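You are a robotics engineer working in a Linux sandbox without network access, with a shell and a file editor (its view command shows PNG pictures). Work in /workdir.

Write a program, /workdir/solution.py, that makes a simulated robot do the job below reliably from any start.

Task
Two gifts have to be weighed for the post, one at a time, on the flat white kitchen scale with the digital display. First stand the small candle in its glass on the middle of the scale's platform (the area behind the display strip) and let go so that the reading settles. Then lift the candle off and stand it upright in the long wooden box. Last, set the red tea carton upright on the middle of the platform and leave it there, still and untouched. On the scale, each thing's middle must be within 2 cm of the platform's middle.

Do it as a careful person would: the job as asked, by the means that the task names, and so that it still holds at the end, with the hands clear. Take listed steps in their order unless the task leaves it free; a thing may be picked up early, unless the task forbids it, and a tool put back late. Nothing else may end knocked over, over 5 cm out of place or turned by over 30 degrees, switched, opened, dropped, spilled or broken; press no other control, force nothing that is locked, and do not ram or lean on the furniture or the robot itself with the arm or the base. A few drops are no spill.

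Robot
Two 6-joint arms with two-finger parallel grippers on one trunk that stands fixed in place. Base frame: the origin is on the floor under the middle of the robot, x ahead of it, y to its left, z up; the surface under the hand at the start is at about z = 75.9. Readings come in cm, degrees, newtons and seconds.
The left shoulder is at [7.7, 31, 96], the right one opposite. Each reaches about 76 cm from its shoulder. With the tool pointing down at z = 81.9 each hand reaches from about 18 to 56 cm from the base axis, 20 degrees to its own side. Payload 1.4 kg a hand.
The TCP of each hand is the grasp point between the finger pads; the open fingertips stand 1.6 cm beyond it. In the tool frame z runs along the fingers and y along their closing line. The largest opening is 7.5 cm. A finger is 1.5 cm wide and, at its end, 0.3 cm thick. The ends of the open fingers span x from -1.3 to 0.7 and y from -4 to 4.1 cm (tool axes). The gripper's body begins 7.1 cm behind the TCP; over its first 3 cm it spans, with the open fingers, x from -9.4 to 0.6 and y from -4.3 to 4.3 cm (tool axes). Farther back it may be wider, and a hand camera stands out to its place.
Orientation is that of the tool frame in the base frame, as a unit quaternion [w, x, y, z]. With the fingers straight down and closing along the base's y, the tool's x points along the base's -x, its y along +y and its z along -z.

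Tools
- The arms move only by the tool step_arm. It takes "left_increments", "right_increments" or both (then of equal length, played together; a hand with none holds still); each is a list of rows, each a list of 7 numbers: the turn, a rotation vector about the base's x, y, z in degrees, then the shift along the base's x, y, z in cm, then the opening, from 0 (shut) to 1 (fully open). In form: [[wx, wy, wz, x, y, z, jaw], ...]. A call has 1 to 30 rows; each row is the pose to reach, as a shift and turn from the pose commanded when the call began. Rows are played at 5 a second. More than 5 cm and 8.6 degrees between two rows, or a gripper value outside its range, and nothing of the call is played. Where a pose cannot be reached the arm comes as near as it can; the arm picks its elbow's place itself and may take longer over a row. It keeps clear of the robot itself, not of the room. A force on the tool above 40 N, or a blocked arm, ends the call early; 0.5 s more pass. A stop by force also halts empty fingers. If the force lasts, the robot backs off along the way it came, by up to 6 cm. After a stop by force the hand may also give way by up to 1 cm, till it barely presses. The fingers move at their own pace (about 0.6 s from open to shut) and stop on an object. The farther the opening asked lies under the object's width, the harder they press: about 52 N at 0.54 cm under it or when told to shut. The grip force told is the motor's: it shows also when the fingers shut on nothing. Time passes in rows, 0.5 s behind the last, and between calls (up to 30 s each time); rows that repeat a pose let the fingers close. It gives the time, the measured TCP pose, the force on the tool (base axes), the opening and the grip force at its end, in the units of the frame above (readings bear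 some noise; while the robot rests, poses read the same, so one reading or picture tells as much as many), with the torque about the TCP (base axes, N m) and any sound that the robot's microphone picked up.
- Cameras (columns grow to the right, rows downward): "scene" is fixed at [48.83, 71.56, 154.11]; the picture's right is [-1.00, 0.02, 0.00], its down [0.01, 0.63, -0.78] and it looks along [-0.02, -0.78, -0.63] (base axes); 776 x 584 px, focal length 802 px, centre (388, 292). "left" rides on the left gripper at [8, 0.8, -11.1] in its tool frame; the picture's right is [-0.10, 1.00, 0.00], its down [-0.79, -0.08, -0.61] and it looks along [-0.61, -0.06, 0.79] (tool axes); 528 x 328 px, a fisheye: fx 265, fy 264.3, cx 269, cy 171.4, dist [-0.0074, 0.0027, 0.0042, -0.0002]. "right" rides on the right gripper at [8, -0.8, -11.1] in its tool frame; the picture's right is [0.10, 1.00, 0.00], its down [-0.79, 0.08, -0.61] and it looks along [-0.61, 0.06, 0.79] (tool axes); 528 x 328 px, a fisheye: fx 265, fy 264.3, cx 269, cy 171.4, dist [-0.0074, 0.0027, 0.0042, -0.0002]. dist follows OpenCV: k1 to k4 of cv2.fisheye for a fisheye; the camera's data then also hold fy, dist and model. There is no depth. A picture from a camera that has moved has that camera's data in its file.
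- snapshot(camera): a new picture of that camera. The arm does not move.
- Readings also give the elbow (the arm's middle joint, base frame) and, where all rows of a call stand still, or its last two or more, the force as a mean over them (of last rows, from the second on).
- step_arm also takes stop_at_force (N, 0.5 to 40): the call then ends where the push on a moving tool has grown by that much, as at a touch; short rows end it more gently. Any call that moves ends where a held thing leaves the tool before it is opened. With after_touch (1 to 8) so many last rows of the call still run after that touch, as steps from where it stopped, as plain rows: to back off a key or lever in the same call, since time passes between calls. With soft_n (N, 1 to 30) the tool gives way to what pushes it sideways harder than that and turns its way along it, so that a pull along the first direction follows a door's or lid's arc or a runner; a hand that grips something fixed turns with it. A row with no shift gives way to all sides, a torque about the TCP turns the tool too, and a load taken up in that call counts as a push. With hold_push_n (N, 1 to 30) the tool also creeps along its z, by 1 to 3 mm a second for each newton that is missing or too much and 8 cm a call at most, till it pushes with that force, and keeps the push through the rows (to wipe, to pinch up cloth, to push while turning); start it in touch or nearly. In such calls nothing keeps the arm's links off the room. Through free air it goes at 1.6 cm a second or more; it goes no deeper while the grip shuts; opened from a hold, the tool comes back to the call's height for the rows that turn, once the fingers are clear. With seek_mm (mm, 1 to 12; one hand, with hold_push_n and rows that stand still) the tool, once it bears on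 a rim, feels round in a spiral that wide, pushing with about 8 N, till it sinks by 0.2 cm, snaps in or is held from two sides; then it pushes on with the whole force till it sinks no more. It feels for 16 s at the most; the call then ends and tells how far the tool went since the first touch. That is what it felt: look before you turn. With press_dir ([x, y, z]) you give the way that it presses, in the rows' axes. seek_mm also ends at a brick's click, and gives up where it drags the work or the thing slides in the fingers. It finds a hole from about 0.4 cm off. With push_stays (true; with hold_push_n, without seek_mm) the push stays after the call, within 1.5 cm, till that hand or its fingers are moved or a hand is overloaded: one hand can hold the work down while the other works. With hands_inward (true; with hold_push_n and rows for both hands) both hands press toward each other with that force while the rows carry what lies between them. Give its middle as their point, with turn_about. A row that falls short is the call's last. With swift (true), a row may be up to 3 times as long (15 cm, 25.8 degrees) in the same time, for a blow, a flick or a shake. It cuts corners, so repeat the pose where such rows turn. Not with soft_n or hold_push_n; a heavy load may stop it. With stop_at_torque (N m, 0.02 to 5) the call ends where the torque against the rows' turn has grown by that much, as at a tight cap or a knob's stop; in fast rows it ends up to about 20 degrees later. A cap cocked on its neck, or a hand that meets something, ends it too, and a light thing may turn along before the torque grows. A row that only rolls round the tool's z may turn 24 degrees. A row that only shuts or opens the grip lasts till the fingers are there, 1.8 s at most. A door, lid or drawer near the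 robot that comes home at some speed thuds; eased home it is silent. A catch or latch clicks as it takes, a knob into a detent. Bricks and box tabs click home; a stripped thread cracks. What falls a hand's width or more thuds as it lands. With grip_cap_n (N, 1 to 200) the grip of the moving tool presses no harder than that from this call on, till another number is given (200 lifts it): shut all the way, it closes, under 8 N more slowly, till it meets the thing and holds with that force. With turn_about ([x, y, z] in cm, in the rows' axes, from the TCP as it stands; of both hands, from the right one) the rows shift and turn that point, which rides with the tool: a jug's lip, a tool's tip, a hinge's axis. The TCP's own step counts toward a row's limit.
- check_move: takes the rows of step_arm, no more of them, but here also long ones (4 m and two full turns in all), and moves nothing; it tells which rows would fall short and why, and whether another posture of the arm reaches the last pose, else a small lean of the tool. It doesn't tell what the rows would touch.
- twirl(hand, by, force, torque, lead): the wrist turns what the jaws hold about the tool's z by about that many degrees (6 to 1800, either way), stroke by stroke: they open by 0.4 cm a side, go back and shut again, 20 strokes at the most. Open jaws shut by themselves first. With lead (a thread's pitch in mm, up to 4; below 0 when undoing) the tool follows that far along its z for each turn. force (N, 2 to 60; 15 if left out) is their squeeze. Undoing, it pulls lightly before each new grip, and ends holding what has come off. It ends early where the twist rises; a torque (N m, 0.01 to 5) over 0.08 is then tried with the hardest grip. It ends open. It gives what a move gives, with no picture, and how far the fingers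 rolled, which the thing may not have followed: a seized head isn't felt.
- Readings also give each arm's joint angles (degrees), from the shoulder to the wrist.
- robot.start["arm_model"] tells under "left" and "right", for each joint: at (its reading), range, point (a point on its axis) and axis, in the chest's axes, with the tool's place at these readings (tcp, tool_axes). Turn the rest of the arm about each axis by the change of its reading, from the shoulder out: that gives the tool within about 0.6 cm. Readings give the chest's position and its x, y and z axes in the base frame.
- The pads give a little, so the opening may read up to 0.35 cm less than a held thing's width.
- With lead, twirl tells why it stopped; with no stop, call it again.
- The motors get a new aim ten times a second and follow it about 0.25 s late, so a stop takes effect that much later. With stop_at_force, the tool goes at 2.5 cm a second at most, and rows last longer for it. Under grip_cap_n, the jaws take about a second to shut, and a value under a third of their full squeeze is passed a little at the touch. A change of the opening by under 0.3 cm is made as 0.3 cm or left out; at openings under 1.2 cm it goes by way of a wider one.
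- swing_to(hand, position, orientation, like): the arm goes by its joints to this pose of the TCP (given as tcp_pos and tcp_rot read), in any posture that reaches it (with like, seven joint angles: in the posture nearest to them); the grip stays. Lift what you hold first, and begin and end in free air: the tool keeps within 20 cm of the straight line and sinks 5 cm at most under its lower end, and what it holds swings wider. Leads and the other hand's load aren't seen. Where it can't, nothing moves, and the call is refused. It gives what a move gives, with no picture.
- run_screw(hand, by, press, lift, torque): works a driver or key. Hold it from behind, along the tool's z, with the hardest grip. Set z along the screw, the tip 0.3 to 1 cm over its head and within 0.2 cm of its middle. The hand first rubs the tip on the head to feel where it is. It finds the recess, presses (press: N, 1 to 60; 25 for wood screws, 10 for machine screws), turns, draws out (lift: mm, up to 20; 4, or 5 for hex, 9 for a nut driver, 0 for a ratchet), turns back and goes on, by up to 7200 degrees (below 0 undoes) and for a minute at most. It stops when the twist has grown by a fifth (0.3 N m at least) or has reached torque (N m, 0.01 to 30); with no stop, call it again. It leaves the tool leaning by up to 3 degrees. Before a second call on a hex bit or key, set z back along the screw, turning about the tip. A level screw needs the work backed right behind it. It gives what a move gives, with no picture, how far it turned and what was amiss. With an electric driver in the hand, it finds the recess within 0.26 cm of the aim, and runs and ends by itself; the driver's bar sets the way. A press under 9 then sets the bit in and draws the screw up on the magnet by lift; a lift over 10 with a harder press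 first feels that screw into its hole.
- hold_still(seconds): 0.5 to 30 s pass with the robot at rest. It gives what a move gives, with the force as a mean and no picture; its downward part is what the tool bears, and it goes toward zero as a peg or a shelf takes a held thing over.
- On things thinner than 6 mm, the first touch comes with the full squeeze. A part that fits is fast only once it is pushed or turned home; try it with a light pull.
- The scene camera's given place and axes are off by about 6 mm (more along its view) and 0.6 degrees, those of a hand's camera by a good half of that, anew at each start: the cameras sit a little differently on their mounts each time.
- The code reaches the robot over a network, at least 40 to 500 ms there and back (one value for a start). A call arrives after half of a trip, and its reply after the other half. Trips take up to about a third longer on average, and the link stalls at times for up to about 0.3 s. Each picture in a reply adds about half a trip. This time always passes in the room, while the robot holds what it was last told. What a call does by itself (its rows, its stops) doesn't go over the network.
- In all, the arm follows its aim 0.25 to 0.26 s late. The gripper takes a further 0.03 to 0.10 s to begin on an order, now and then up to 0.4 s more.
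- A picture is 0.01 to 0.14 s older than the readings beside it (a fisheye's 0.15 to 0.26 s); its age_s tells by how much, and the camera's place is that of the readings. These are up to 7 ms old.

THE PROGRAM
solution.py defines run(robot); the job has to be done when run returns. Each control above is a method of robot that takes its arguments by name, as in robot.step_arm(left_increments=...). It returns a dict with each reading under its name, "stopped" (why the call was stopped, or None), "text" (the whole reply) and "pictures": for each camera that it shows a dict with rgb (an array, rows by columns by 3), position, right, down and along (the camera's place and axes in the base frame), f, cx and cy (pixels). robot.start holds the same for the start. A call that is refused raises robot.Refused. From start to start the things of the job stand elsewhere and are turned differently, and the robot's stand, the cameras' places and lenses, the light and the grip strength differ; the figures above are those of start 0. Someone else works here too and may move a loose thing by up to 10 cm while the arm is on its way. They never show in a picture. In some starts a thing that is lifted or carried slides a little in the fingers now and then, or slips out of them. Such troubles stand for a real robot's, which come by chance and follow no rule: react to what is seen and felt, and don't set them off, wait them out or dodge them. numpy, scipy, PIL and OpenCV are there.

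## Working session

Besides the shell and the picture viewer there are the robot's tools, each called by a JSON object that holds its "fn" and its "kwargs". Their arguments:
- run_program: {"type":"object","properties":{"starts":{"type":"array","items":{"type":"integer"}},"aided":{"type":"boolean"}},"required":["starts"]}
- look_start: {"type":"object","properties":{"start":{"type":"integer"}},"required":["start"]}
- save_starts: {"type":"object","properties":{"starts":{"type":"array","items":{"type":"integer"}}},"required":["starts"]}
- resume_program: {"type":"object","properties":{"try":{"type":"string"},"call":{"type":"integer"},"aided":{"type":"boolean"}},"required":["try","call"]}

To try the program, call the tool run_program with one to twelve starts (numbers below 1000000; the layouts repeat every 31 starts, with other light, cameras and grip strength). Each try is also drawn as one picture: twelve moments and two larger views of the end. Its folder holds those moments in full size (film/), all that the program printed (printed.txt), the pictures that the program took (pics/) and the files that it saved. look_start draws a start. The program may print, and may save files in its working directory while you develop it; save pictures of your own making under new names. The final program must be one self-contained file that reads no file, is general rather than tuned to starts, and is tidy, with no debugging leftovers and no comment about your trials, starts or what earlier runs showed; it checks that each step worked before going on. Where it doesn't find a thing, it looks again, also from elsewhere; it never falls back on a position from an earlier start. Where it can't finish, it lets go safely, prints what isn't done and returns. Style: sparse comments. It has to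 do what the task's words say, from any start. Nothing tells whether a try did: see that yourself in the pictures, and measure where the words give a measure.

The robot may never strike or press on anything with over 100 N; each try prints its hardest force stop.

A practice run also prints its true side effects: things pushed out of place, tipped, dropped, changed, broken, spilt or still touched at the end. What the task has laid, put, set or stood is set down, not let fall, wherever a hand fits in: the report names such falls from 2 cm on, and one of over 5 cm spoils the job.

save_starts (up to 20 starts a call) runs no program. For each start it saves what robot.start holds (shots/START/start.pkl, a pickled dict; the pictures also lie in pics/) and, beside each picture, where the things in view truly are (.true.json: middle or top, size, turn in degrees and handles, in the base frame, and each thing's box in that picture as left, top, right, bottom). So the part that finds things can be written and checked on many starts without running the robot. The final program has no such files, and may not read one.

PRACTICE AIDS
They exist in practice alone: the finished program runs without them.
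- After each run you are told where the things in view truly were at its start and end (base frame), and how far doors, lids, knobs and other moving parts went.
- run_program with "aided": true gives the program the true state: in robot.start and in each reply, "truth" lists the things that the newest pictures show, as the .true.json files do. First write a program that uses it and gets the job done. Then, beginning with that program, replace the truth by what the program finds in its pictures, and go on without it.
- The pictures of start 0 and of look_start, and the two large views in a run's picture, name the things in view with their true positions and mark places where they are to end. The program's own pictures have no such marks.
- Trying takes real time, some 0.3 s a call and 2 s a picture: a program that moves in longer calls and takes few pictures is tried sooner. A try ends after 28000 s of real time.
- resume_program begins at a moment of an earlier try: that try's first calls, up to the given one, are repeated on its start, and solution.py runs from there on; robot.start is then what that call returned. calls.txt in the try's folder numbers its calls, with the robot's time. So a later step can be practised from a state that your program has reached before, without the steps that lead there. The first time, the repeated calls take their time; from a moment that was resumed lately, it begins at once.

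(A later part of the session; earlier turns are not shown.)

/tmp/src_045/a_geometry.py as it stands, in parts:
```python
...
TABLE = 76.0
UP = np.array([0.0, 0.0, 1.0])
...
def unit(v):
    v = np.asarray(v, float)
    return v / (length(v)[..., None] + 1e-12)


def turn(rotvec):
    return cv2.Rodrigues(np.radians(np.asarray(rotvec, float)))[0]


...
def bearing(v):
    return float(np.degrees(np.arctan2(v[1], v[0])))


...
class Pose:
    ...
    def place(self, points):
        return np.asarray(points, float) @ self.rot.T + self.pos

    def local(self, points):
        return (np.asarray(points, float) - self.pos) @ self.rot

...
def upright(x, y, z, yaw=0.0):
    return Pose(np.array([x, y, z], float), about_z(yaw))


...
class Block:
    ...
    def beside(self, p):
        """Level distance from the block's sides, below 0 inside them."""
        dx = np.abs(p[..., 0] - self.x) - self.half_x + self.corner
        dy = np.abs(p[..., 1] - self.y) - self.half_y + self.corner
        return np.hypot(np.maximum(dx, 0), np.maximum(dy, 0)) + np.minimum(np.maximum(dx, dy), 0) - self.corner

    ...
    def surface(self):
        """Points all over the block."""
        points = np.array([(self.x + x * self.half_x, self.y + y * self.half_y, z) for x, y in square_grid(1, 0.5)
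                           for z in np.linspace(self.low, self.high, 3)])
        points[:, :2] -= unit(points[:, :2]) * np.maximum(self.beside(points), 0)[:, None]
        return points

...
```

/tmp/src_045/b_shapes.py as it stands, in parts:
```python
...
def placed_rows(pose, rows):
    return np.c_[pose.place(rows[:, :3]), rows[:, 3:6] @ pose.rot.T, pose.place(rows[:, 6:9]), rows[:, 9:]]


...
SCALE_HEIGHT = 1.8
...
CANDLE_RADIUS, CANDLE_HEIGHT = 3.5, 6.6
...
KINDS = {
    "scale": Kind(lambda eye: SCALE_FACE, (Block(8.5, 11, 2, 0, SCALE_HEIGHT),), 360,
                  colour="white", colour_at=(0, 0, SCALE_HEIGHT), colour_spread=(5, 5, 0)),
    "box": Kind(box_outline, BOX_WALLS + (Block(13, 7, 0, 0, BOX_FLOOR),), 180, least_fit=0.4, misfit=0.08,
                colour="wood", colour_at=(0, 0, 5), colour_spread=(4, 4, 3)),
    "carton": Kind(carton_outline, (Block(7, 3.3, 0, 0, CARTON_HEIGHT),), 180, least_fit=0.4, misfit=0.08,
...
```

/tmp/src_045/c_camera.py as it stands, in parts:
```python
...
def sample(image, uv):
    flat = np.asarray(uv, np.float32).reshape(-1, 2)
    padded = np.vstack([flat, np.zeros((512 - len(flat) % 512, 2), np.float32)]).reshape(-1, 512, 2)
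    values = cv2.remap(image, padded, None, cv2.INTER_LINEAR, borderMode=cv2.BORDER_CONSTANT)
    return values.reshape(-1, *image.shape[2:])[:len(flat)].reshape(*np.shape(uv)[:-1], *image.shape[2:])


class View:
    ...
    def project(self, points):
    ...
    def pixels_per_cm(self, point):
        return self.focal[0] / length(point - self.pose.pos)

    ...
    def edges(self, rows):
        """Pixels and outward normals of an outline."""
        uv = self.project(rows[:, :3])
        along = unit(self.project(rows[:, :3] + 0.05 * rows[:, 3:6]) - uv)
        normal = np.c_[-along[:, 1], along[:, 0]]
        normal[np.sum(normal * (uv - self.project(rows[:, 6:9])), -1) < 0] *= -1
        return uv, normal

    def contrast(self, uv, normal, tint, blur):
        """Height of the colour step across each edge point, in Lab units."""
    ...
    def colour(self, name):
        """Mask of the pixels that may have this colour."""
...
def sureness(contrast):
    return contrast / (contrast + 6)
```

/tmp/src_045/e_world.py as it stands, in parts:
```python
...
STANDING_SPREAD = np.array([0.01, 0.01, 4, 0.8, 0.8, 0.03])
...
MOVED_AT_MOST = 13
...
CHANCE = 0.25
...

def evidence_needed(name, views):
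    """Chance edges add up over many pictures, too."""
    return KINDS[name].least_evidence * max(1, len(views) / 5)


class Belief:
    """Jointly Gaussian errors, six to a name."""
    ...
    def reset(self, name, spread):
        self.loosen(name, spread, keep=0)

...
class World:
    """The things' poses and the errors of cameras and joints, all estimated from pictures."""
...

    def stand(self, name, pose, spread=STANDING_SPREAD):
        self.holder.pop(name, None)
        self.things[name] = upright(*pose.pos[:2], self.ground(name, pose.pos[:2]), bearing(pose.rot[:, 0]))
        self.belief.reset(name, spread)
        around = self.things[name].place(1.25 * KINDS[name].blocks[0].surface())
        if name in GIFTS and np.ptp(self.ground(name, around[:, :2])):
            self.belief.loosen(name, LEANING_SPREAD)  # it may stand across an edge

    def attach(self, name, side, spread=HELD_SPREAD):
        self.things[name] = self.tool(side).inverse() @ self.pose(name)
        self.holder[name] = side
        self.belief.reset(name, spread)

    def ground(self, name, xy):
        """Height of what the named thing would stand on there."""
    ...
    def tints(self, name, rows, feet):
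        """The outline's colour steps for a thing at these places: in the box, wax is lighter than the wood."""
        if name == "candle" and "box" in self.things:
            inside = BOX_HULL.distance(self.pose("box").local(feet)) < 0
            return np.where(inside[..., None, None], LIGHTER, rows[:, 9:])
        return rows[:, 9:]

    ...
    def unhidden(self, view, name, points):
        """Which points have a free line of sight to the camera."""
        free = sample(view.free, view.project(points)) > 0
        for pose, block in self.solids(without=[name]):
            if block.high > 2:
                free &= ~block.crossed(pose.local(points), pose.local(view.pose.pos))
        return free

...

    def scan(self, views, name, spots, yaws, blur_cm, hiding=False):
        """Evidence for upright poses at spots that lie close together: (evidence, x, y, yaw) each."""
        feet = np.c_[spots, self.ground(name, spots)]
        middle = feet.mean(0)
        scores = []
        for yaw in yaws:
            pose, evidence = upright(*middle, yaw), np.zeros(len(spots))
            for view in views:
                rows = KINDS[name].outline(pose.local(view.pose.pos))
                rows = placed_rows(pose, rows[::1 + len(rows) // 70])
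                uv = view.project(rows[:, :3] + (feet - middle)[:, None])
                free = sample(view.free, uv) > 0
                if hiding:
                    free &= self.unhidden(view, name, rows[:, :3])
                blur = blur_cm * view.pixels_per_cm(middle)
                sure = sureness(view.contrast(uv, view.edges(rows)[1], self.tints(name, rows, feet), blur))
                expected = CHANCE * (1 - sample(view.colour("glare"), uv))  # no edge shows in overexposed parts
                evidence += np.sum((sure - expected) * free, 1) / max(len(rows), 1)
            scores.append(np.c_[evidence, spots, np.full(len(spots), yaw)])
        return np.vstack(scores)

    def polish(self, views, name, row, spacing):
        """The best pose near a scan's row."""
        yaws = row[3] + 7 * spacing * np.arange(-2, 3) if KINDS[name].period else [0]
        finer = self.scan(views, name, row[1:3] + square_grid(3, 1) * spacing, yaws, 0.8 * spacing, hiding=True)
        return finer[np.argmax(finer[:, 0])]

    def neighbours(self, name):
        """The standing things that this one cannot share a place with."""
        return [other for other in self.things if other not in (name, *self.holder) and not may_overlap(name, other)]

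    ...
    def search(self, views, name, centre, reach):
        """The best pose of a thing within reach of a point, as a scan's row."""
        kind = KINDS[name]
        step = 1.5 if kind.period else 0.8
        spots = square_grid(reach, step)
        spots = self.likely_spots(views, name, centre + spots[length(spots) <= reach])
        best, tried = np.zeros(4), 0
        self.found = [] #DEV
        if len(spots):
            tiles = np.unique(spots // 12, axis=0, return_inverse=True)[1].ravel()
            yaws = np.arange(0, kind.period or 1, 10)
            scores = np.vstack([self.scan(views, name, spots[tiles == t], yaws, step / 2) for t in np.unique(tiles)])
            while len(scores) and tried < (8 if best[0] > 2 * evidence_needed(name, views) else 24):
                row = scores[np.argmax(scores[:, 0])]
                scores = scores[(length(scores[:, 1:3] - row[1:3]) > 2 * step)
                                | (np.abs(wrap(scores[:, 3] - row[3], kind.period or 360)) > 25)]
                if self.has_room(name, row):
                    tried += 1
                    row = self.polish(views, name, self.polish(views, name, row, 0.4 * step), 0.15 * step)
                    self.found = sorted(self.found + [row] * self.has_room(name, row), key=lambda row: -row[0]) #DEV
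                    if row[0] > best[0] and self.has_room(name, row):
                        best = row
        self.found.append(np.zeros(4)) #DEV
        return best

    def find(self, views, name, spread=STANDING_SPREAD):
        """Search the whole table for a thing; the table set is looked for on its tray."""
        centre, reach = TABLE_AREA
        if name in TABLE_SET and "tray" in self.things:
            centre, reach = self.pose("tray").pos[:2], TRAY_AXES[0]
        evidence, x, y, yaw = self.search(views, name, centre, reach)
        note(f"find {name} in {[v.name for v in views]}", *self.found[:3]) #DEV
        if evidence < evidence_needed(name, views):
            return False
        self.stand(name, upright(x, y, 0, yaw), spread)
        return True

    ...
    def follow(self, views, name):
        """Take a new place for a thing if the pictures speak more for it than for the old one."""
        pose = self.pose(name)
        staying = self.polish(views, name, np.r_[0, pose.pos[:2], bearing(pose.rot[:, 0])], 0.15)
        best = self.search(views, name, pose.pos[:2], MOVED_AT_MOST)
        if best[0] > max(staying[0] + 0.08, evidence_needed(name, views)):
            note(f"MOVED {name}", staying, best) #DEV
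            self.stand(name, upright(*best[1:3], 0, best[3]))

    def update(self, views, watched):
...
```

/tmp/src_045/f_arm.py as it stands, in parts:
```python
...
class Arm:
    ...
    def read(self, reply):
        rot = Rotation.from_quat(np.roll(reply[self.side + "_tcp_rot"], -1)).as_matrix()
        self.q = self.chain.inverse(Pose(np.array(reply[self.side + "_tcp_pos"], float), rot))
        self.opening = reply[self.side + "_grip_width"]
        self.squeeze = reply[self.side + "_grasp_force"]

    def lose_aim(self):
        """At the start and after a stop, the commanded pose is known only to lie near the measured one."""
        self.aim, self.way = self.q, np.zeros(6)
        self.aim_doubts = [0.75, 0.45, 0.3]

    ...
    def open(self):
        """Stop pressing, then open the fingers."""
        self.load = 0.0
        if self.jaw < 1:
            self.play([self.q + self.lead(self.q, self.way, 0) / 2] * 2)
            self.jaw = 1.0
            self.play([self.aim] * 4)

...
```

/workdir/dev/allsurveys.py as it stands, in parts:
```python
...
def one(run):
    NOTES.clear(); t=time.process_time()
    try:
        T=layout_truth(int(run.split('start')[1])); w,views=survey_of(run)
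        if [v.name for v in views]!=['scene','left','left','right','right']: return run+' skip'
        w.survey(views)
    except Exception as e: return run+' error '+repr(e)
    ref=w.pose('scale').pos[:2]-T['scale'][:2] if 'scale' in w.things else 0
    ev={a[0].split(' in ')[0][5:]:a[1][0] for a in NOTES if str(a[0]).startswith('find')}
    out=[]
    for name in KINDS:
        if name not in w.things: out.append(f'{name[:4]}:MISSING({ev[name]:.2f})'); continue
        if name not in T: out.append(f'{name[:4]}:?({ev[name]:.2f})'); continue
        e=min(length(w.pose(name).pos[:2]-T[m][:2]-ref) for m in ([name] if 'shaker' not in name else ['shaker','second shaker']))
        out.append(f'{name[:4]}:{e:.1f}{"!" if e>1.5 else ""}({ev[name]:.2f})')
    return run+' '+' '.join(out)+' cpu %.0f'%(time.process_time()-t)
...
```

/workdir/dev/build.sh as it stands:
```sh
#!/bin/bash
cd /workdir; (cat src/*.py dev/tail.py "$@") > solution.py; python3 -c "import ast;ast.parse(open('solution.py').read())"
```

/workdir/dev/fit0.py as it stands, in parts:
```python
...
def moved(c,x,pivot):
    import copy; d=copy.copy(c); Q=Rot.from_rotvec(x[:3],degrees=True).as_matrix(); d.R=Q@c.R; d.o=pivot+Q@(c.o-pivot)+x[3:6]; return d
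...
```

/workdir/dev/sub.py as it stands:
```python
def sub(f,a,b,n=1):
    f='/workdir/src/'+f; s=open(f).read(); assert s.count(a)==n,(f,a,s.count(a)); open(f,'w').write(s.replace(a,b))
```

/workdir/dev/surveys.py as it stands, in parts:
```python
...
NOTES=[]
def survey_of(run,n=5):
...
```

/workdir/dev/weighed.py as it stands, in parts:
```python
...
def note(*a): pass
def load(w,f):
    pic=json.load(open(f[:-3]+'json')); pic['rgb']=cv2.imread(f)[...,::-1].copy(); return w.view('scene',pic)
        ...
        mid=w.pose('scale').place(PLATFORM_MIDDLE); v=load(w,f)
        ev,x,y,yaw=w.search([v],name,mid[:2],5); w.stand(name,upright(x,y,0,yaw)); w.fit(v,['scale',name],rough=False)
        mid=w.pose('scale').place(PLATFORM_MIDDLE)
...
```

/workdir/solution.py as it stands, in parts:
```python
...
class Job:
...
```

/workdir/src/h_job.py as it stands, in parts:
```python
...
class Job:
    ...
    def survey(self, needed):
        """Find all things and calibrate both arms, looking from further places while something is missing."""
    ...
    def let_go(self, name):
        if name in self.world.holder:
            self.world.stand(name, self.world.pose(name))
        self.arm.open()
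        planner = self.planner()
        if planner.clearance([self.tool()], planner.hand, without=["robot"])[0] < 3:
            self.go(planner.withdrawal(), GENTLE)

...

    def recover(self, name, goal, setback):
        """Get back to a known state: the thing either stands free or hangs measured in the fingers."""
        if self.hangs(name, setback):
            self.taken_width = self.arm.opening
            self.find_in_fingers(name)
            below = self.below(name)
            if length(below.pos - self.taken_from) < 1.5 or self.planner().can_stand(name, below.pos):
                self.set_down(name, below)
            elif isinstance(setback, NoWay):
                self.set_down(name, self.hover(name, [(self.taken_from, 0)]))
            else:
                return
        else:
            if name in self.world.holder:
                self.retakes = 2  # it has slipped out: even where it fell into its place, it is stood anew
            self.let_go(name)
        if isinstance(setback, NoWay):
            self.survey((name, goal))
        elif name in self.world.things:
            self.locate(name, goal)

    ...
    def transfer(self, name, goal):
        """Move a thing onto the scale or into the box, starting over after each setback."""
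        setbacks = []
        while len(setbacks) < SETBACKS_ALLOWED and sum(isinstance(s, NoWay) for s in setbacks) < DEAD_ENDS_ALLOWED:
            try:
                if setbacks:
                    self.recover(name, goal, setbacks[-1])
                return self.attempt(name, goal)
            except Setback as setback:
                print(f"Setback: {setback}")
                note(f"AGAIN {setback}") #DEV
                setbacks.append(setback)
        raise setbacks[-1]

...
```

View /tmp/a.png

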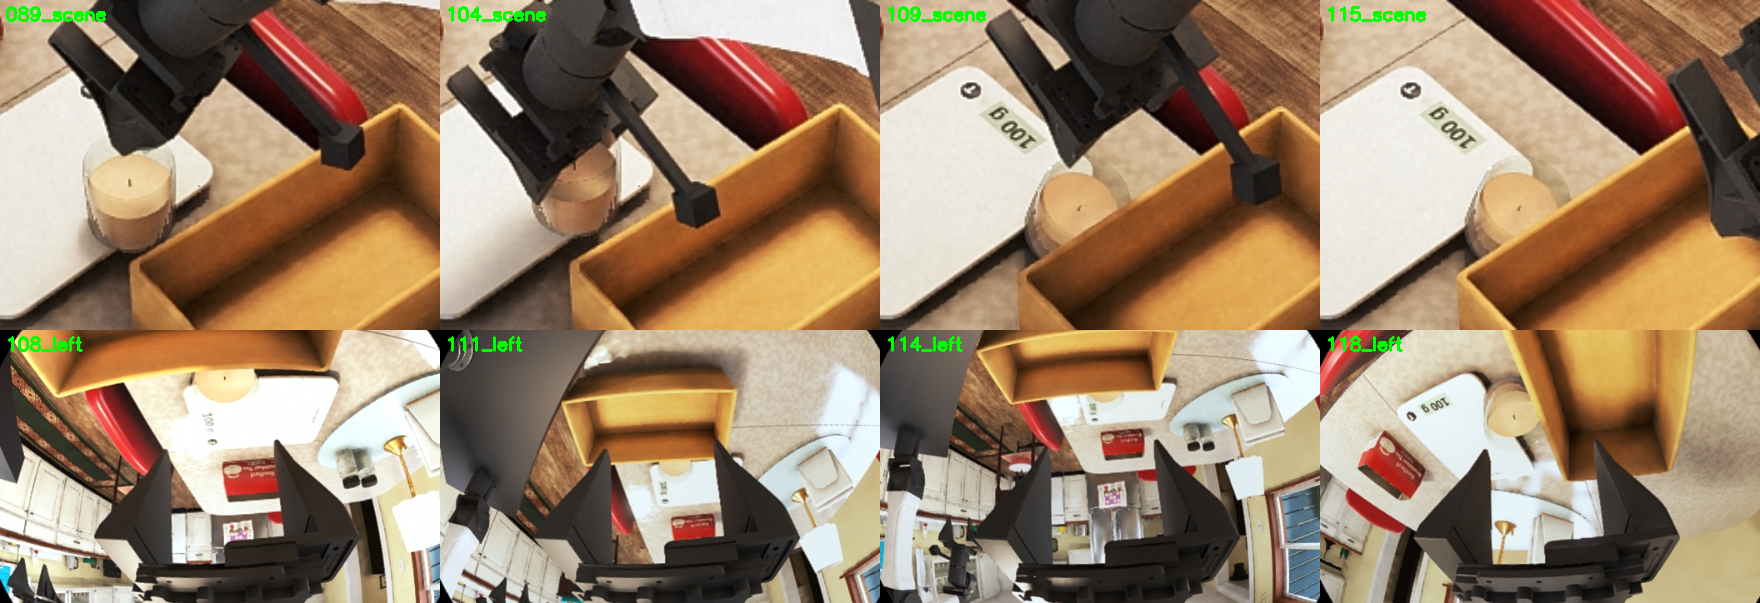

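{"fn": "save_starts", "kwargs": {"starts": [560,548]}}

```text
shots/560: start.pkl, pics/000_scene.true.json, pics/000_right.true.json, pics/000_left.true.json
shots/548: start.pkl, pics/000_scene.true.json, pics/000_right.true.json, pics/000_left.true.json
```

```bash
cd /workdir; cat > /tmp/fresh.py <<'EOF'

STEPS = STEPS[1:2]
SETBACKS_ALLOWED = 5
NEEDED = ("candle",)
_inner = run
def run(robot):
    S = pickle.load(open('/workdir/shots/560/start.pkl', 'rb'))
    init = Job.__init__
    def again(self, r):
        init(self, r)
        for arm in self.arms.values():
            arm.read(robot.start); arm.lose_aim()
        self.world = World(self.arms)
    Job.__init__ = again
    class Proxy:
        start = S; Refused = robot.Refused
        def __getattr__(s, k): return getattr(robot, k)
    _inner(Proxy())
EOF
dev/build.sh /tmp/fresh.py
```

```text
(no output)
```

{"fn": "resume_program", "kwargs": {"try": "047_start560", "call": 90, "aided": true}}

```text
start 560: the program ran to its end; ended at 688 s after 94 calls; force stops 0; side effects: jar candle was dropped, not set down; jar candle was let fall 10 cm into its place; picture: runs/049_start560/film.png
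truly, at the start (base frame, cm): jar candle middle [73.3, 7.6, 80.1], turned -135.0 degrees; kitchen scale pan top [54.3, -6.5, 77.8], turned -45.0 degrees; peg box top [31.1, 2.1, 76.7], turned -140.0 degrees; tea box middle [66.5, -22.6, 79.9], turned -135.0 degrees; kitchen scale tare button middle [50.8, -17.7, 77.9], slid to -0.0 (shut 0.0, open 0.2); kitchen scale middle [53.0, -7.8, 76.9], turned -45.0 degrees; peg box middle [31.1, 2.1, 80.5], turned -140.0 degrees
truly, at the end (base frame, cm): jar candle middle [41.2, -3.1, 80.2], turned 101.0 degrees; kitchen scale pan top [54.3, -6.5, 77.8], turned -45.0 degrees; peg box top [30.7, 2.6, 76.7], turned -138.0 degrees; tea box middle [66.5, -22.6, 79.9], turned -135.0 degrees
truly, parts that move: kitchen scale tare button slides from 0 (shut) to 2 (open) mm: -0 at the start, -0 to -0 on the way, -0 at the end; table lamp switch turns from 0 (shut) to 50 (open) degrees: 50 at the start, 50 to 50 on the way, 50 at the end
Setback: the candle cannot be found
Setback: the candle cannot be found
Setback: the candle cannot be found
Giving up: the candle cannot be found
Not done: the candle in the box
calls 95 cpu 561
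```

```bash
cd /workdir; grep -E "find candle|candle true" runs/049_start560/dev.txt | cut -c1-260 | sed "s/'left', //g; s/'right', //g" | head -8; grep -E " view " runs/049_start560/dev.txt | head -5 | cut -c1-200; python3 - <<'EOF'
import pickle
L=pickle.load(open('/workdir/runs/049_start560/log.pkl','rb'))
for k,r in L[1:20]:
    for t in r.get('truth',[]):
        if t['name']=='jar candle': print(k,r['kw'].get('camera'),{a:t[a] for a in t if a not in('name','box')}); 
EOF
```

```text
[12 t266] find candle in ['scene', 'right'] [ 0.17 41.12 -2.36  0.  ] [ 0.17 41.16 -2.32  0.  ] [ 0.1  41.12 -3.72  0.  ]
[22 t316] find candle in ['scene', 'right'] [ 0.4  41.08 -2.4   0.  ] [ 0.33 41.2  -2.12  0.  ] [ 0.31 41.8  -2.8   0.  ]
[32 t372] find candle in ['scene', 'right'] [ 0.51 42.   -2.8   0.  ] [ 0.5  42.04 -2.84  0.  ] [ 0.5  42.04 -2.84  0.  ]
[43 t425] find candle in ['scene', 'right'] [ 0.19 41.16 -2.16  0.  ] [ 0.19 41.2  -2.12  0.  ] [ 0.13 41.92 -2.68  0.  ]
[53 t474] find candle in ['scene', 'right'] [ 0.42 41.08 -2.28  0.  ] [ 0.38 41.2  -2.12  0.  ] [ 0.34 41.92 -2.68  0.  ]
[63 t530] find candle in ['scene', 'right'] [ 0.53 42.04 -2.72  0.  ] [ 0.53 42.04 -2.72  0.  ] [ 0.53 42.   -2.68  0.  ]
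[74 t583] find candle in ['scene', 'right'] [ 0.21 41.04 -2.2   0.  ] [ 0.2  41.2  -2.12  0.  ] [ 0.15 41.8  -2.8   0.  ]
[84 t632] find candle in ['scene', 'right'] [ 0.44 41.08 -2.28  0.  ] [ 0.41 41.2  -2.12  0.  ] [ 0.32 41.92 -2.68  0.  ]
[12 t266]  view 0 scene scale:0.76/1.0 box:0.67/1.0 carton:0.72/1.0 tray:0.79/0.5 lamp:0.42/0.7 shaker:0.87/1.0 second:0.89/0.8 napkin:0.42/1.0
[12 t266]  view 1 left scale:0.80/0.4 box:0.68/1.0 carton:0.68/0.3 tray:0.47/0.6 napkin:0.65/0.4
[12 t266]  view 2 left scale:0.56/0.8 box:0.75/0.6 carton:0.76/0.8 tray:0.52/0.7 lamp:0.61/0.5 shaker:0.88/1.0 second:0.84/0.5 napkin:0.66/1.0
[12 t266]  view 3 right scale:0.66/0.8 box:0.72/0.9 carton:0.68/0.6 tray:0.70/0.3 napkin:0.46/0.1
[12 t266]  view 4 right scale:0.64/1.0 box:0.72/0.6 carton:0.71/1.0 tray:0.54/0.7 lamp:0.76/1.0 second:0.71/0.3 napkin:0.58/1.0
step_arm None {'centre': [41.2, -3.1, 80.2], 'size': [7.0, 7.0, 6.6], 'yaw': 101.0, 'tilt': 20, 'foot_top_z': [75.4, 84.9]}
snapshot scene {'centre': [41.2, -3.1, 80.2], 'size': [7.0, 7.0, 6.6], 'yaw': 101.0, 'tilt': 20, 'foot_top_z': [75.4, 84.9]}
step_arm None {'centre': [41.2, -3.1, 80.2], 'size': [7.0, 7.0, 6.6], 'yaw': 101.0, 'tilt': 20, 'foot_top_z': [75.4, 84.9]}
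snapshot left {'centre': [41.2, -3.1, 80.2], 'size': [7.0, 7.0, 6.6], 'yaw': 101.0, 'tilt': 20, 'foot_top_z': [75.4, 84.9]}
step_arm None {'centre': [41.2, -3.1, 80.2], 'size': [7.0, 7.0, 6.6], 'yaw': 101.0, 'tilt': 20, 'foot_top_z': [75.4, 84.9]}
snapshot left {'centre': [41.2, -3.1, 80.2], 'size': [7.0, 7.0, 6.6], 'yaw': 101.0, 'tilt': 20, 'foot_top_z': [75.4, 84.9]}
step_arm None {'centre': [41.2, -3.1, 80.2], 'size': [7.0, 7.0, 6.6], 'yaw': 101.0, 'tilt': 20, 'foot_top_z': [75.4, 84.9]}
step_arm None {'centre': [41.2, -3.1, 80.2], 'size': [7.0, 7.0, 6.6], 'yaw': 101.0, 'tilt': 20, 'foot_top_z': [75.4, 84.9]}
snapshot right {'centre': [41.2, -3.1, 80.2], 'size': [7.0, 7.0, 6.6], 'yaw': 101.0, 'tilt': 20, 'foot_top_z': [75.4, 84.9]}
step_arm None {'centre': [41.2, -3.1, 80.2], 'size': [7.0, 7.0, 6.6], 'yaw': 101.0, 'tilt': 20, 'foot_top_z': [75.4, 84.9]}
snapshot right {'centre': [41.2, -3.1, 80.2], 'size': [7.0, 7.0, 6.6], 'yaw': 101.0, 'tilt': 20, 'foot_top_z': [75.4, 84.9]}
step_arm None {'centre': [41.2, -3.1, 80.2], 'size': [7.0, 7.0, 6.6], 'yaw': 101.0, 'tilt': 20, 'foot_top_z': [75.4, 84.9]}
step_arm None {'centre': [41.2, -3.1, 80.2], 'size': [7.0, 7.0, 6.6], 'yaw': 101.0, 'tilt': 20, 'foot_top_z': [75.4, 84.9]}
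snapshot left {'centre': [41.2, -3.1, 80.2], 'size': [7.0, 7.0, 6.6], 'yaw': 101.0, 'tilt': 20, 'foot_top_z': [75.4, 84.9]}
step_arm None {'centre': [41.2, -3.1, 80.2], 'size': [7.0, 7.0, 6.6], 'yaw': 101.0, 'tilt': 20, 'foot_top_z': [75.4, 84.9]}
snapshot left {'centre': [41.2, -3.1, 80.2], 'size': [7.0, 7.0, 6.6], 'yaw': 101.0, 'tilt': 20, 'foot_top_z': [75.4, 84.9]}
step_arm None {'centre': [41.2, -3.1, 80.2], 'size': [7.0, 7.0, 6.6], 'yaw': 101.0, 'tilt': 20, 'foot_top_z': [75.4, 84.9]}
step_arm None {'centre': [41.2, -3.1, 80.2], 'size': [7.0, 7.0, 6.6], 'yaw': 101.0, 'tilt': 20, 'foot_top_z': [75.4, 84.9]}
snapshot right {'centre': [41.2, -3.1, 80.2], 'size': [7.0, 7.0, 6.6], 'yaw': 101.0, 'tilt': 20, 'foot_top_z': [75.4, 84.9]}
```

```bash
cd /workdir; cat > /tmp/edit.py <<'EOF'
exec(open('/workdir/dev/sub.py').read())
sub('e_world.py','''def evidence_needed(name, views):
    """Chance edges add up over many pictures, too."""
    return KINDS[name].least_evidence * max(1, len(views) / 5)


''','')
sub('e_world.py','''    def stand(self, name, pose, spread=STANDING_SPREAD):
        self.holder.pop(name, None)
        self.things[name] = upright(*pose.pos[:2], self.ground(name, pose.pos[:2]), bearing(pose.rot[:, 0]))
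        self.belief.reset(name, spread)
        around = self.things[name].place(1.25 * KINDS[name].blocks[0].surface())
''','''    def standing(self, name, x, y, yaw):
        return upright(x, y, self.ground(name, np.array([x, y])), yaw)

    def put(self, name, pose, spread=STANDING_SPREAD):
        self.holder.pop(name, None)
        self.things[name] = pose
        self.belief.reset(name, spread)
        around = pose.place(1.25 * KINDS[name].blocks[0].surface())
''')
sub('e_world.py','''    def attach(self, name''','''    def release(self, name):
        held = self.pose(name)
        self.put(name, self.standing(name, *held.pos[:2], bearing(held.rot[:, 0])))

    def attach(self, name''')
sub('h_job.py','self.world.stand(name, self.world.pose(name))','self.world.release(name)')
s=open('/workdir/src/e_world.py').read()
a=s.index('    def scan(self, views'); b=s.index('    def polish(self')
s=s[:a]+'''    def evidence(self, views, name, pose, feet, blur_cm, hiding=True):
        """How much the pictures speak for a thing, turned as in this pose, at each of these places near it."""
        evidence = np.zeros(len(feet))
        for view in views:
            rows = KINDS[name].outline(pose.local(view.pose.pos))
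            rows = placed_rows(pose, rows[::1 + len(rows) // 70])
            uv = view.project(rows[:, :3] + (feet - pose.pos)[:, None])
            free = sample(view.free, uv) > 0
            if hiding:
                free &= self.unhidden(view, name, rows[:, :3])
            blur = blur_cm * view.pixels_per_cm(pose.pos)
            sure = sureness(view.contrast(uv, view.edges(rows)[1], self.tints(name, rows, feet), blur))
            expected = CHANCE * (1 - sample(view.colour("glare"), uv))  # no edge shows in overexposed parts
            evidence += np.sum((sure - expected) * free, 1) / max(len(rows), 1)
        return evidence

    def scan(self, views, name, spots, yaws, blur_cm, hiding=False):
        """Evidence for upright poses at spots that lie close together: (evidence, x, y, yaw) each."""
        feet = np.c_[spots, self.ground(name, spots)]
        return np.vstack([np.c_[self.evidence(views, name, upright(*feet.mean(0), yaw), feet, blur_cm, hiding),
                                spots, np.full(len(spots), yaw)] for yaw in yaws])

'''+s[b:]
open('/workdir/src/e_world.py','w').write(s)
sub('e_world.py','''    def neighbours(self, name):
''','''    def leanings(self, views, place):
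        """Evidence and pose for each way in which the candle may lean off the scale's edge near a place."""
        scale, block = self.pose("scale"), KINDS["scale"].blocks[0]
        beyond = block.beside(scale.local(place))
        outward = unit(block.beside(scale.local(place + 0.01 * np.eye(3))) - beyond)
        along, edge = np.cross(UP, outward), np.r_[(place - beyond * outward)[:2], TABLE]
        for gap in np.arange(0.4, CANDLE_RADIUS, 0.3) if -2 < beyond < 6 else ():
            tilt = np.arctan2(SCALE_HEIGHT, gap + CANDLE_RADIUS)
            pose = Pose(edge + gap * outward + CANDLE_RADIUS * np.sin(tilt) * UP, turn(np.degrees(tilt) * along))
            feet = pose.pos + np.outer(np.linspace(-1.5, 1.5, 13), along)
            evidence = self.evidence(views, "candle", pose, feet, 0.1)
            yield evidence.max(), Pose(feet[evidence.argmax()], pose.rot)

    def neighbours(self, name):
''')
sub('e_world.py','''"""The best pose of a thing within reach of a point, as a scan's row."""''','''"""The evidence for a thing's best pose within reach of a point, and that pose."""''')
sub('e_world.py','''            while len(scores) and tried < (8 if best[0] > 2 * evidence_needed(name, views) else 24):
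''','''            convincing = 2 * kind.least_evidence * max(1, len(views) / 5)
            while len(scores) and tried < (8 if best[0] > convincing else 24):
''')
sub('e_world.py','''        self.found.append(np.zeros(4)) #DEV
        return best
''','''        self.found.append(np.zeros(4)) #DEV
        options = [(best[0], self.standing(name, *best[1:]))]
        if name == "candle" and "scale" in self.things:
            options += self.leanings(views, options[0][1].pos)
            note("  lean", np.array([o[0] for o in options])) if len(options) > 1 else None #DEV
        return max(options, key=lambda option: option[0])
''')
sub('e_world.py','''        evidence, x, y, yaw = self.search(views, name, centre, reach)
''','''        evidence, pose = self.search(views, name, centre, reach)
''')
sub('e_world.py','''        if evidence < evidence_needed(name, views):
            return False
        self.stand(name, upright(x, y, 0, yaw), spread)
''','''        if evidence < KINDS[name].least_evidence:
            return False
        self.put(name, pose, spread)
''')
sub('e_world.py','''        best = self.search(views, name, pose.pos[:2], MOVED_AT_MOST)
        if best[0] > max(staying[0] + 0.08, evidence_needed(name, views)):
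            note(f"MOVED {name}", staying, best) #DEV
            self.stand(name, upright(*best[1:3], 0, best[3]))
''','''        evidence, moved = self.search(views, name, pose.pos[:2], MOVED_AT_MOST)
        if evidence > max(staying[0] + 0.08, KINDS[name].least_evidence):
            note(f"MOVED {name}", staying, evidence, moved.pos, moved.rot[:, 2]) #DEV
            self.put(name, moved)
''')
sub('h_job.py','''    def recover(self, name, goal, setback):
        """Get back to a known state: the thing either stands free or hangs measured in the fingers."""
''','''    def recover(self, name, goal, setbacks):
        """Get back to a known state: the thing either stands free or hangs measured in the fingers."""
        setback = setbacks[-1]
''')
sub('h_job.py','''        if isinstance(setback, NoWay):
            self.survey((name, goal))
''','''        if isinstance(setback, NoWay) or [str(s) for s in setbacks[-3:]] == [str(setback)] * 3:
            self.survey((name, goal))
''')
sub('h_job.py','self.recover(name, goal, setbacks[-1])','self.recover(name, goal, setbacks)')
EOF
python3 /tmp/edit.py; grep -n "\.stand(\|evidence_needed" src/*.py
cat >> dev/new.py <<'EOF'
World.stand=lambda w,n,p,spread=STANDING_SPREAD: w.put(n,w.standing(n,*p.pos[:2],bearing(p.rot[:,0])),spread)
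EOF
sed -i 's/ev,x,y,yaw=w.search(\[v\],name,mid\[:2\],5); w.stand(name,upright(x,y,0,yaw))/w.put(name,w.search([v],name,mid[:2],5)[1])/' dev/weighed.py
cat > /tmp/t560.py <<'EOF'
exec(open('/workdir/dev/surveys.py').read().split("if __name__")[0])
w,views,T=survey_of('049_start560',5); w.survey(views)
for a in NOTES:
    if 'lean' in str(a[0]) or 'find candle' in str(a[0]): print(*a)
if 'candle' in w.things: p=w.pose('candle'); print(p.place([0,0,3.3]),np.degrees(np.arccos(p.rot[2,2])),w.pose('scale').pos)
for v in views: print(v.name,v.matches.get('candle'))
EOF
python3 /tmp/t560.py
```

```text
  lean [ 0.17 -0.25 -0.17 -0.04  0.25  0.61  0.83  0.87  0.74  0.47  0.12 -0.08]
find candle in ['scene', 'left', 'left', 'right', 'right'] [ 0.17 41.12 -2.36  0.  ] [ 0.17 41.16 -2.32  0.  ] [ 0.1  41.12 -3.72  0.  ]
[40.6  -2.91 80.23] 23.488143066279456 [52.4  -7.73 75.99]
scene (0.6583280563354492, np.float64(0.5555555555555556))
left (0.6389403343200684, np.float64(0.12962962962962962))
left (0.8045668005943298, np.float64(0.16666666666666666))
right (0.6235299706459045, np.float64(1.0))
right (0.6361344456672668, np.float64(1.0))
```

```bash
cd /workdir; ls; ls dev; cat dev/build.sh; cat dev/final.sh; cat /tmp/fresh.py; wc -l src/*
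```

```text
__pycache__
dev
mont.py
pics
runs
shots
solution.py
src
start0
allsurveys.py
base.py
build.sh
cam.py
dims.py
e1.py
e2.py
e3.py
ev.py
final.sh
fit0.py
kin.py
lag.py
lib.py
margins.py
mk.sh
new.py
replay.py
s.sh
sub.py
surveys.py
tail.py
tr.py
weighed.py
#!/bin/bash
cd /workdir; (cat src/*.py dev/tail.py "$@") > solution.py; python3 -c "import ast;ast.parse(open('solution.py').read())"
#!/bin/bash
cd /workdir; cat src/*.py | grep -v '#DEV' > solution.py; python3 -c "import ast;ast.parse(open('solution.py').read())"

STEPS = STEPS[1:2]
SETBACKS_ALLOWED = 5
NEEDED = ("candle",)
_inner = run
def run(robot):
    S = pickle.load(open('/workdir/shots/560/start.pkl', 'rb'))
    init = Job.__init__
    def again(self, r):
        init(self, r)
        for arm in self.arms.values():
            arm.read(robot.start); arm.lose_aim()
        self.world = World(self.arms)
    Job.__init__ = again
    class Proxy:
        start = S; Refused = robot.Refused
        def __getattr__(s, k): return getattr(robot, k)
    _inner(Proxy())
  156 src/a_geometry.py
  202 src/b_shapes.py
  100 src/c_camera.py
  121 src/d_kin.py
  479 src/e_world.py
  127 src/f_arm.py
  302 src/g_plan.py
  322 src/h_job.py
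 1809 total
```

```bash
cd /workdir; cat src/h_job.py
```

```text
# ---------------------------------------------------------------- the job

STEPS = (("candle", "scale"), ("candle", "box"), ("carton", "scale"))
NEEDED = ("scale", "box", "carton", "candle") #DEV
PARK_AZIMUTH = 55
SETBACKS_ALLOWED, DEAD_ENDS_ALLOWED = 14, 3
BRISK, GENTLE, SLOW = 3.5, 1.2, 0.8
ON_MIDDLE = 1.2
SETTLING_S = 4


class Job:
    def __init__(self, robot):
        self.robot = robot
        self.arms = {side: Arm(robot, side) for side in SIDES}
        self.world = World(self.arms)
        self.left_to_do = list(STEPS)
        self.side = "left"
        self.views = []
        self.taken_from = self.taken_width = None
        self.retakes = 0

    # ------------------------------------------------------------ moving the arm at work

    @property
    def arm(self):
        return self.arms[self.side]

    def tool(self):
        return self.world.tool(self.side)

    def planner(self):
        return Planner(self.world, self.side)

    def go(self, path, speed, **options):
        if not self.arm.chain.can_follow(path[-1:]):
            raise Setback("the place is out of reach")
        self.arm.follow(paced(self.arm.chain, self.arm.q, path, speed), **options)

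    def travel(self, goal):
        if np.abs(goal - self.arm.q).max() > 2:
            self.go(self.planner().travel(goal), BRISK)

    def face(self, point, pitch, aside=0):
        azimuth = bearing(point[:2] - self.arm.chain.base[:2]) + aside * SIDES[self.side]
        self.travel(self.planner().tucked(azimuth, pitch))

    def park(self, sides=SIDES):
        for self.side in sides:
            self.travel(self.planner().tucked(PARK_AZIMUTH * SIDES[self.side]))

    def reach(self, pose, within=None, **options):
        """Go straight to a pose; within gives the errors allowed along the tool's axes."""
        self.go(self.planner().straight(self.tool(), pose), SLOW, **options)
        for _ in range(3 if within else 0):
            off = pose.pos - self.tool().pos
            if np.all(np.abs(off @ pose.rot) < within):
                break
            self.arm.correct(off)

    # ------------------------------------------------------------ looking

    def picture(self, camera):
        if camera in self.arms:
            return self.world.view(camera, self.arms[camera].picture())
        return self.world.view(camera, self.robot.snapshot(camera=camera)["pictures"][camera])

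    def look(self, watched=(), scene=False):
        self.views = [self.picture(camera) for camera in [self.side] + ["scene"] * scene]
        seen = self.world.update(self.views, watched)
        report(self, self.views) #DEV
        return seen

    def survey(self, needed):
        """Find all things and calibrate both arms, looking from further places while something is missing."""
        self.park()
        views = [self.picture("scene")]
        for aside in (0, 30, -30):
            for self.side in SIDES:
                for pitch in (10, 38):
                    self.face(TABLE_AREA[0], pitch, aside)
                    views.append(self.picture(self.side))
                self.park([self.side])
            self.world.survey(views)
            report(self, views) #DEV
            if len(self.world.things) == len(KINDS):
                return
        for name in needed:
            if name not in self.world.things:
                raise NoWay(f"the {name} cannot be found")

    def locate(self, name, goal):
        """See where a thing stands now that the hand is off it, from farther back if need be."""
        for pitch in (None, 10, 38):
            if pitch:
                self.face(self.world.pose(name).pos, pitch)
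            self.world.belief.loosen(name, NUDGE_SPREAD)
            if name in self.look((name, goal), scene=True):
                return
        self.survey((name, goal))

    def spots(self, goal):
        """Where a thing may be stood, each place with its cost."""
        pose = self.world.pose(goal)
        if goal == "scale":
            return [(pose.place(PLATFORM_MIDDLE), 0)]
        return [(pose.place([x, 0, BOX_FLOOR]), (x / 7) ** 2) for x in (0, -3, 3, -6, 6)]

    def is_at(self, name, goal):
        place = self.world.pose(goal).local(self.world.pose(name).pos)[:2]
        if goal == "scale":
            return length(place - PLATFORM_MIDDLE[:2]) < ON_MIDDLE
        return bool(np.all(np.abs(place) < np.subtract(BOX_INSIDE, CANDLE_RADIUS - 1)))

    # ------------------------------------------------------------ picking up

    def close_in(self, name, grasp):
        """Bring the open fingers round a thing, measuring it afresh at each step."""
        world = self.world
        planned = {other: world.pose(other) for other in world.things}
        self.travel(world.readings_for(self.side, grasp.stop(name, planned[name]).backed(APPROACH)))
        was_in = False
        for step in range(12):
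            world.belief.loosen(name, NUDGE_SPREAD)
            seen = step > 0 and name in self.look([name]) or name in self.look([name], scene=True)
            if not seen and (step == 0 or world.in_view(self.views, name)):
                raise Setback(f"the {name} is not where it was")
            if any(length(world.pose(other).pos - pose.pos) > 2 for other, pose in planned.items()):
                raise Setback("something has been moved")
            stop = grasp.stop(name, world.pose(name))
            off = self.tool().local(stop.pose.pos)
            note("off", off) #DEV
            short = (self.tool().pos - world.pose(name).pos) @ way_out(heading(stop.pose), 0)
            deep_enough = name == "carton" or short < max(grasp.hold[1], 0.6) + 0.3
            if np.all(np.abs(off) < (0.6, 0.4, 0.6)) and deep_enough:
                return stop
            askew, blocked = abs(off[1]) > 0.1 + 0.03 * step, was_in and length(off) > 1
            was_in = length(off) < 4 and not (askew or blocked)
            if was_in:
                self.reach(stop.pose, in_touch=True)
            elif length(off) < 7.5:
                self.reach(stop.backed(3), within=(0.5, 0.1, 0.5))
            else:
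                self.reach(stop.backed(6), within=(0.6, 0.3, 0.6))
        raise Setback(f"the fingers do not get round the {name}")

    def holds(self, name):
        narrowest, widest = GIFTS[name].widths
        return self.arm.squeeze > 2 and narrowest < self.arm.opening < widest

    def check_hold(self, name):
        if not self.holds(name) or abs(self.arm.opening - self.taken_width) > 0.35:
            raise Setback(f"the {name} does not sit in the fingers")

    def find_in_fingers(self, name):
        self.world.attach(name, self.side, SLID_SPREAD)
        return name in self.look(scene=True)

    def pick(self, name, grasp):
        self.park([side for side in SIDES if side != grasp.side])
        self.side = grasp.side
        stop = self.close_in(name, grasp)
        self.arm.shut(GIFTS[name].squeeze)
        self.taken_from, self.taken_width = self.world.pose(name).pos, self.arm.opening
        self.check_hold(name)
        self.world.attach(name, self.side)
        self.reach(self.tool().shifted(1.5 * UP + stop.away), load=GIFTS[name].weight)
        self.check_hold(name)
        self.look(scene=True)

    # ------------------------------------------------------------ setting down

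    def hover(self, name, spots):
        """Carry the held thing over the best of the spots; gives that spot and the tool's turn there."""
        planner, held = self.planner(), self.world.grip(name)
        stop = planner.placing(name, spots, held)
        if stop.cost == np.inf:
            raise NoWay(f"there is no room to set the {name} down")
        spot = stop.pose.place(held.pos)
        self.go(planner.carry(name, stop.pose.shifted(UP * planner.height_to_clear(spot))), GIFTS[name].speed)
        self.check_hold(name)
        return Pose(spot, stop.pose.rot)

    def bring(self, name, goal):
        """Carry the held thing over its place and measure both again from there."""
        world = self.world
        before = world.pose(goal)
        target = self.hover(name, self.spots(goal))
        world.belief.loosen(name, HELD_SPREAD)
        seen = self.look([goal], scene=True)
        if goal not in seen:
            raise NoWay(f"the {goal} is not where it was")
        if length(world.pose(goal).pos - before.pos) > 1.5:
            raise Setback(f"the {goal} has been moved")
        if name not in seen and self.find_in_fingers(name):
            raise Setback(f"the {name} has shifted in the fingers")
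        return Pose(world.pose(goal).place(before.local(target.pos)), target.rot)

    def below(self, name):
        """The spot right under the held thing, and the tool's present turn."""
        foot = self.world.pose(name).pos
        return Pose(np.r_[foot[:2], self.world.ground(name, foot[:2])], self.tool().rot)

    def set_down(self, name, target):
        """Lower the held thing till its support has the weight, then let go."""
        pose = target.shifted(-target.rot @ self.world.grip(name).pos)
        if self.tool().pos[2] > pose.pos[2] + 0.8:
            self.reach(pose.shifted(0.8 * UP), within=(0.4, 0.3, 0.4))
            self.check_hold(name)
        for depth in (0.5, 1.1, 1.7, 2.3):
            self.reach(pose.shifted(-depth * UP), load=0, in_touch=True)
            note("down", depth, self.tool().pos - pose.pos) #DEV
            if self.tool().pos[2] - pose.pos[2] > 0.3 - depth:
                break
        self.retakes = 0
        self.let_go(name)

    def let_go(self, name):
        if name in self.world.holder:
            self.world.release(name)
        self.arm.open()
        planner = self.planner()
        if planner.clearance([self.tool()], planner.hand, without=["robot"])[0] < 3:
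            self.go(planner.withdrawal(), GENTLE)

    # ------------------------------------------------------------ the steps

    def hangs(self, name, setback):
        """Whether a thing is borne by the fingers and not yet by what lies under it."""
        if name not in self.world.holder or not self.holds(name):
            return False
        height = self.world.pose(name).pos[2] - self.below(name).pos[2]
        if isinstance(setback, HeldUp) and name == "carton":
            return height > 7  # one of its ends has swung down
        return not isinstance(setback, Slip) or height > 4.5  # after a short fall the fingers only close on its top

    def recover(self, name, goal, setbacks):
        """Get back to a known state: the thing either stands free or hangs measured in the fingers."""
        setback = setbacks[-1]
        if self.hangs(name, setback):
            self.taken_width = self.arm.opening
            self.find_in_fingers(name)
            below = self.below(name)
            if length(below.pos - self.taken_from) < 1.5 or self.planner().can_stand(name, below.pos):
                self.set_down(name, below)
            elif isinstance(setback, NoWay):
                self.set_down(name, self.hover(name, [(self.taken_from, 0)]))
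            else:
                return
        else:
            if name in self.world.holder:
                self.retakes = 2  # it has slipped out: even where it fell into its place, it is stood anew
            self.let_go(name)
        if isinstance(setback, NoWay) or [str(s) for s in setbacks[-3:]] == [str(setback)] * 3:
            self.survey((name, goal))
        elif name in self.world.things:
            self.locate(name, goal)

    def attempt(self, name, goal):
        world = self.world
        if name not in world.things or goal not in world.things:
            self.survey((name, goal))
        if name not in world.holder and (self.retakes > 0 or not self.is_at(name, goal)):
            self.retakes -= 1
            grasp = plan_move(world, name, self.spots(goal))
            if grasp is None:
                raise NoWay(f"no arm can take the {name} to the {goal}")
            self.pick(name, grasp)
        if name in world.holder:
            self.set_down(name, self.bring(name, goal))
            self.locate(name, goal)
        if goal == "scale" and self.is_at(name, goal):
            self.park()
            self.robot.hold_still(seconds=SETTLING_S)
            self.look(scene=True)
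        if not self.is_at(name, goal):
            raise Setback(f"the {name} does not stand where it should")

    def transfer(self, name, goal):
        """Move a thing onto the scale or into the box, starting over after each setback."""
        setbacks = []
        while len(setbacks) < SETBACKS_ALLOWED and sum(isinstance(s, NoWay) for s in setbacks) < DEAD_ENDS_ALLOWED:
            try:
                if setbacks:
                    self.recover(name, goal, setbacks)
                return self.attempt(name, goal)
            except Setback as setback:
                print(f"Setback: {setback}")
                note(f"AGAIN {setback}") #DEV
                setbacks.append(setback)
        raise setbacks[-1]

    def do(self):
        for name, goal in STEPS:
            self.transfer(name, goal)
            self.left_to_do.pop(0)

    def finish(self):
        """Stand down whatever is still held, and take the hands away."""
        name = self.left_to_do[0][0] if self.left_to_do else None
        if name in self.world.holder and self.holds(name):
            self.taken_width = self.arm.opening
            with suppress(Setback):
                self.set_down(name, self.hover(name, [(self.taken_from, 0)]))
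        if name in self.world.holder and self.holds(name):
            with suppress(Setback):
                self.set_down(name, self.below(name))
        with suppress(Setback):
            self.let_go(name)
            self.park()


def run(robot):
    job = Job(robot)
    try:
        job.do()
    except (Setback, np.linalg.LinAlgError) as reason:
        print(f"Giving up: {reason}")
    finally:
        job.finish()
    for name, goal in job.left_to_do:
        print(f"Not done: the {name} {'on the scale' if goal == 'scale' else 'in the box'}")
```

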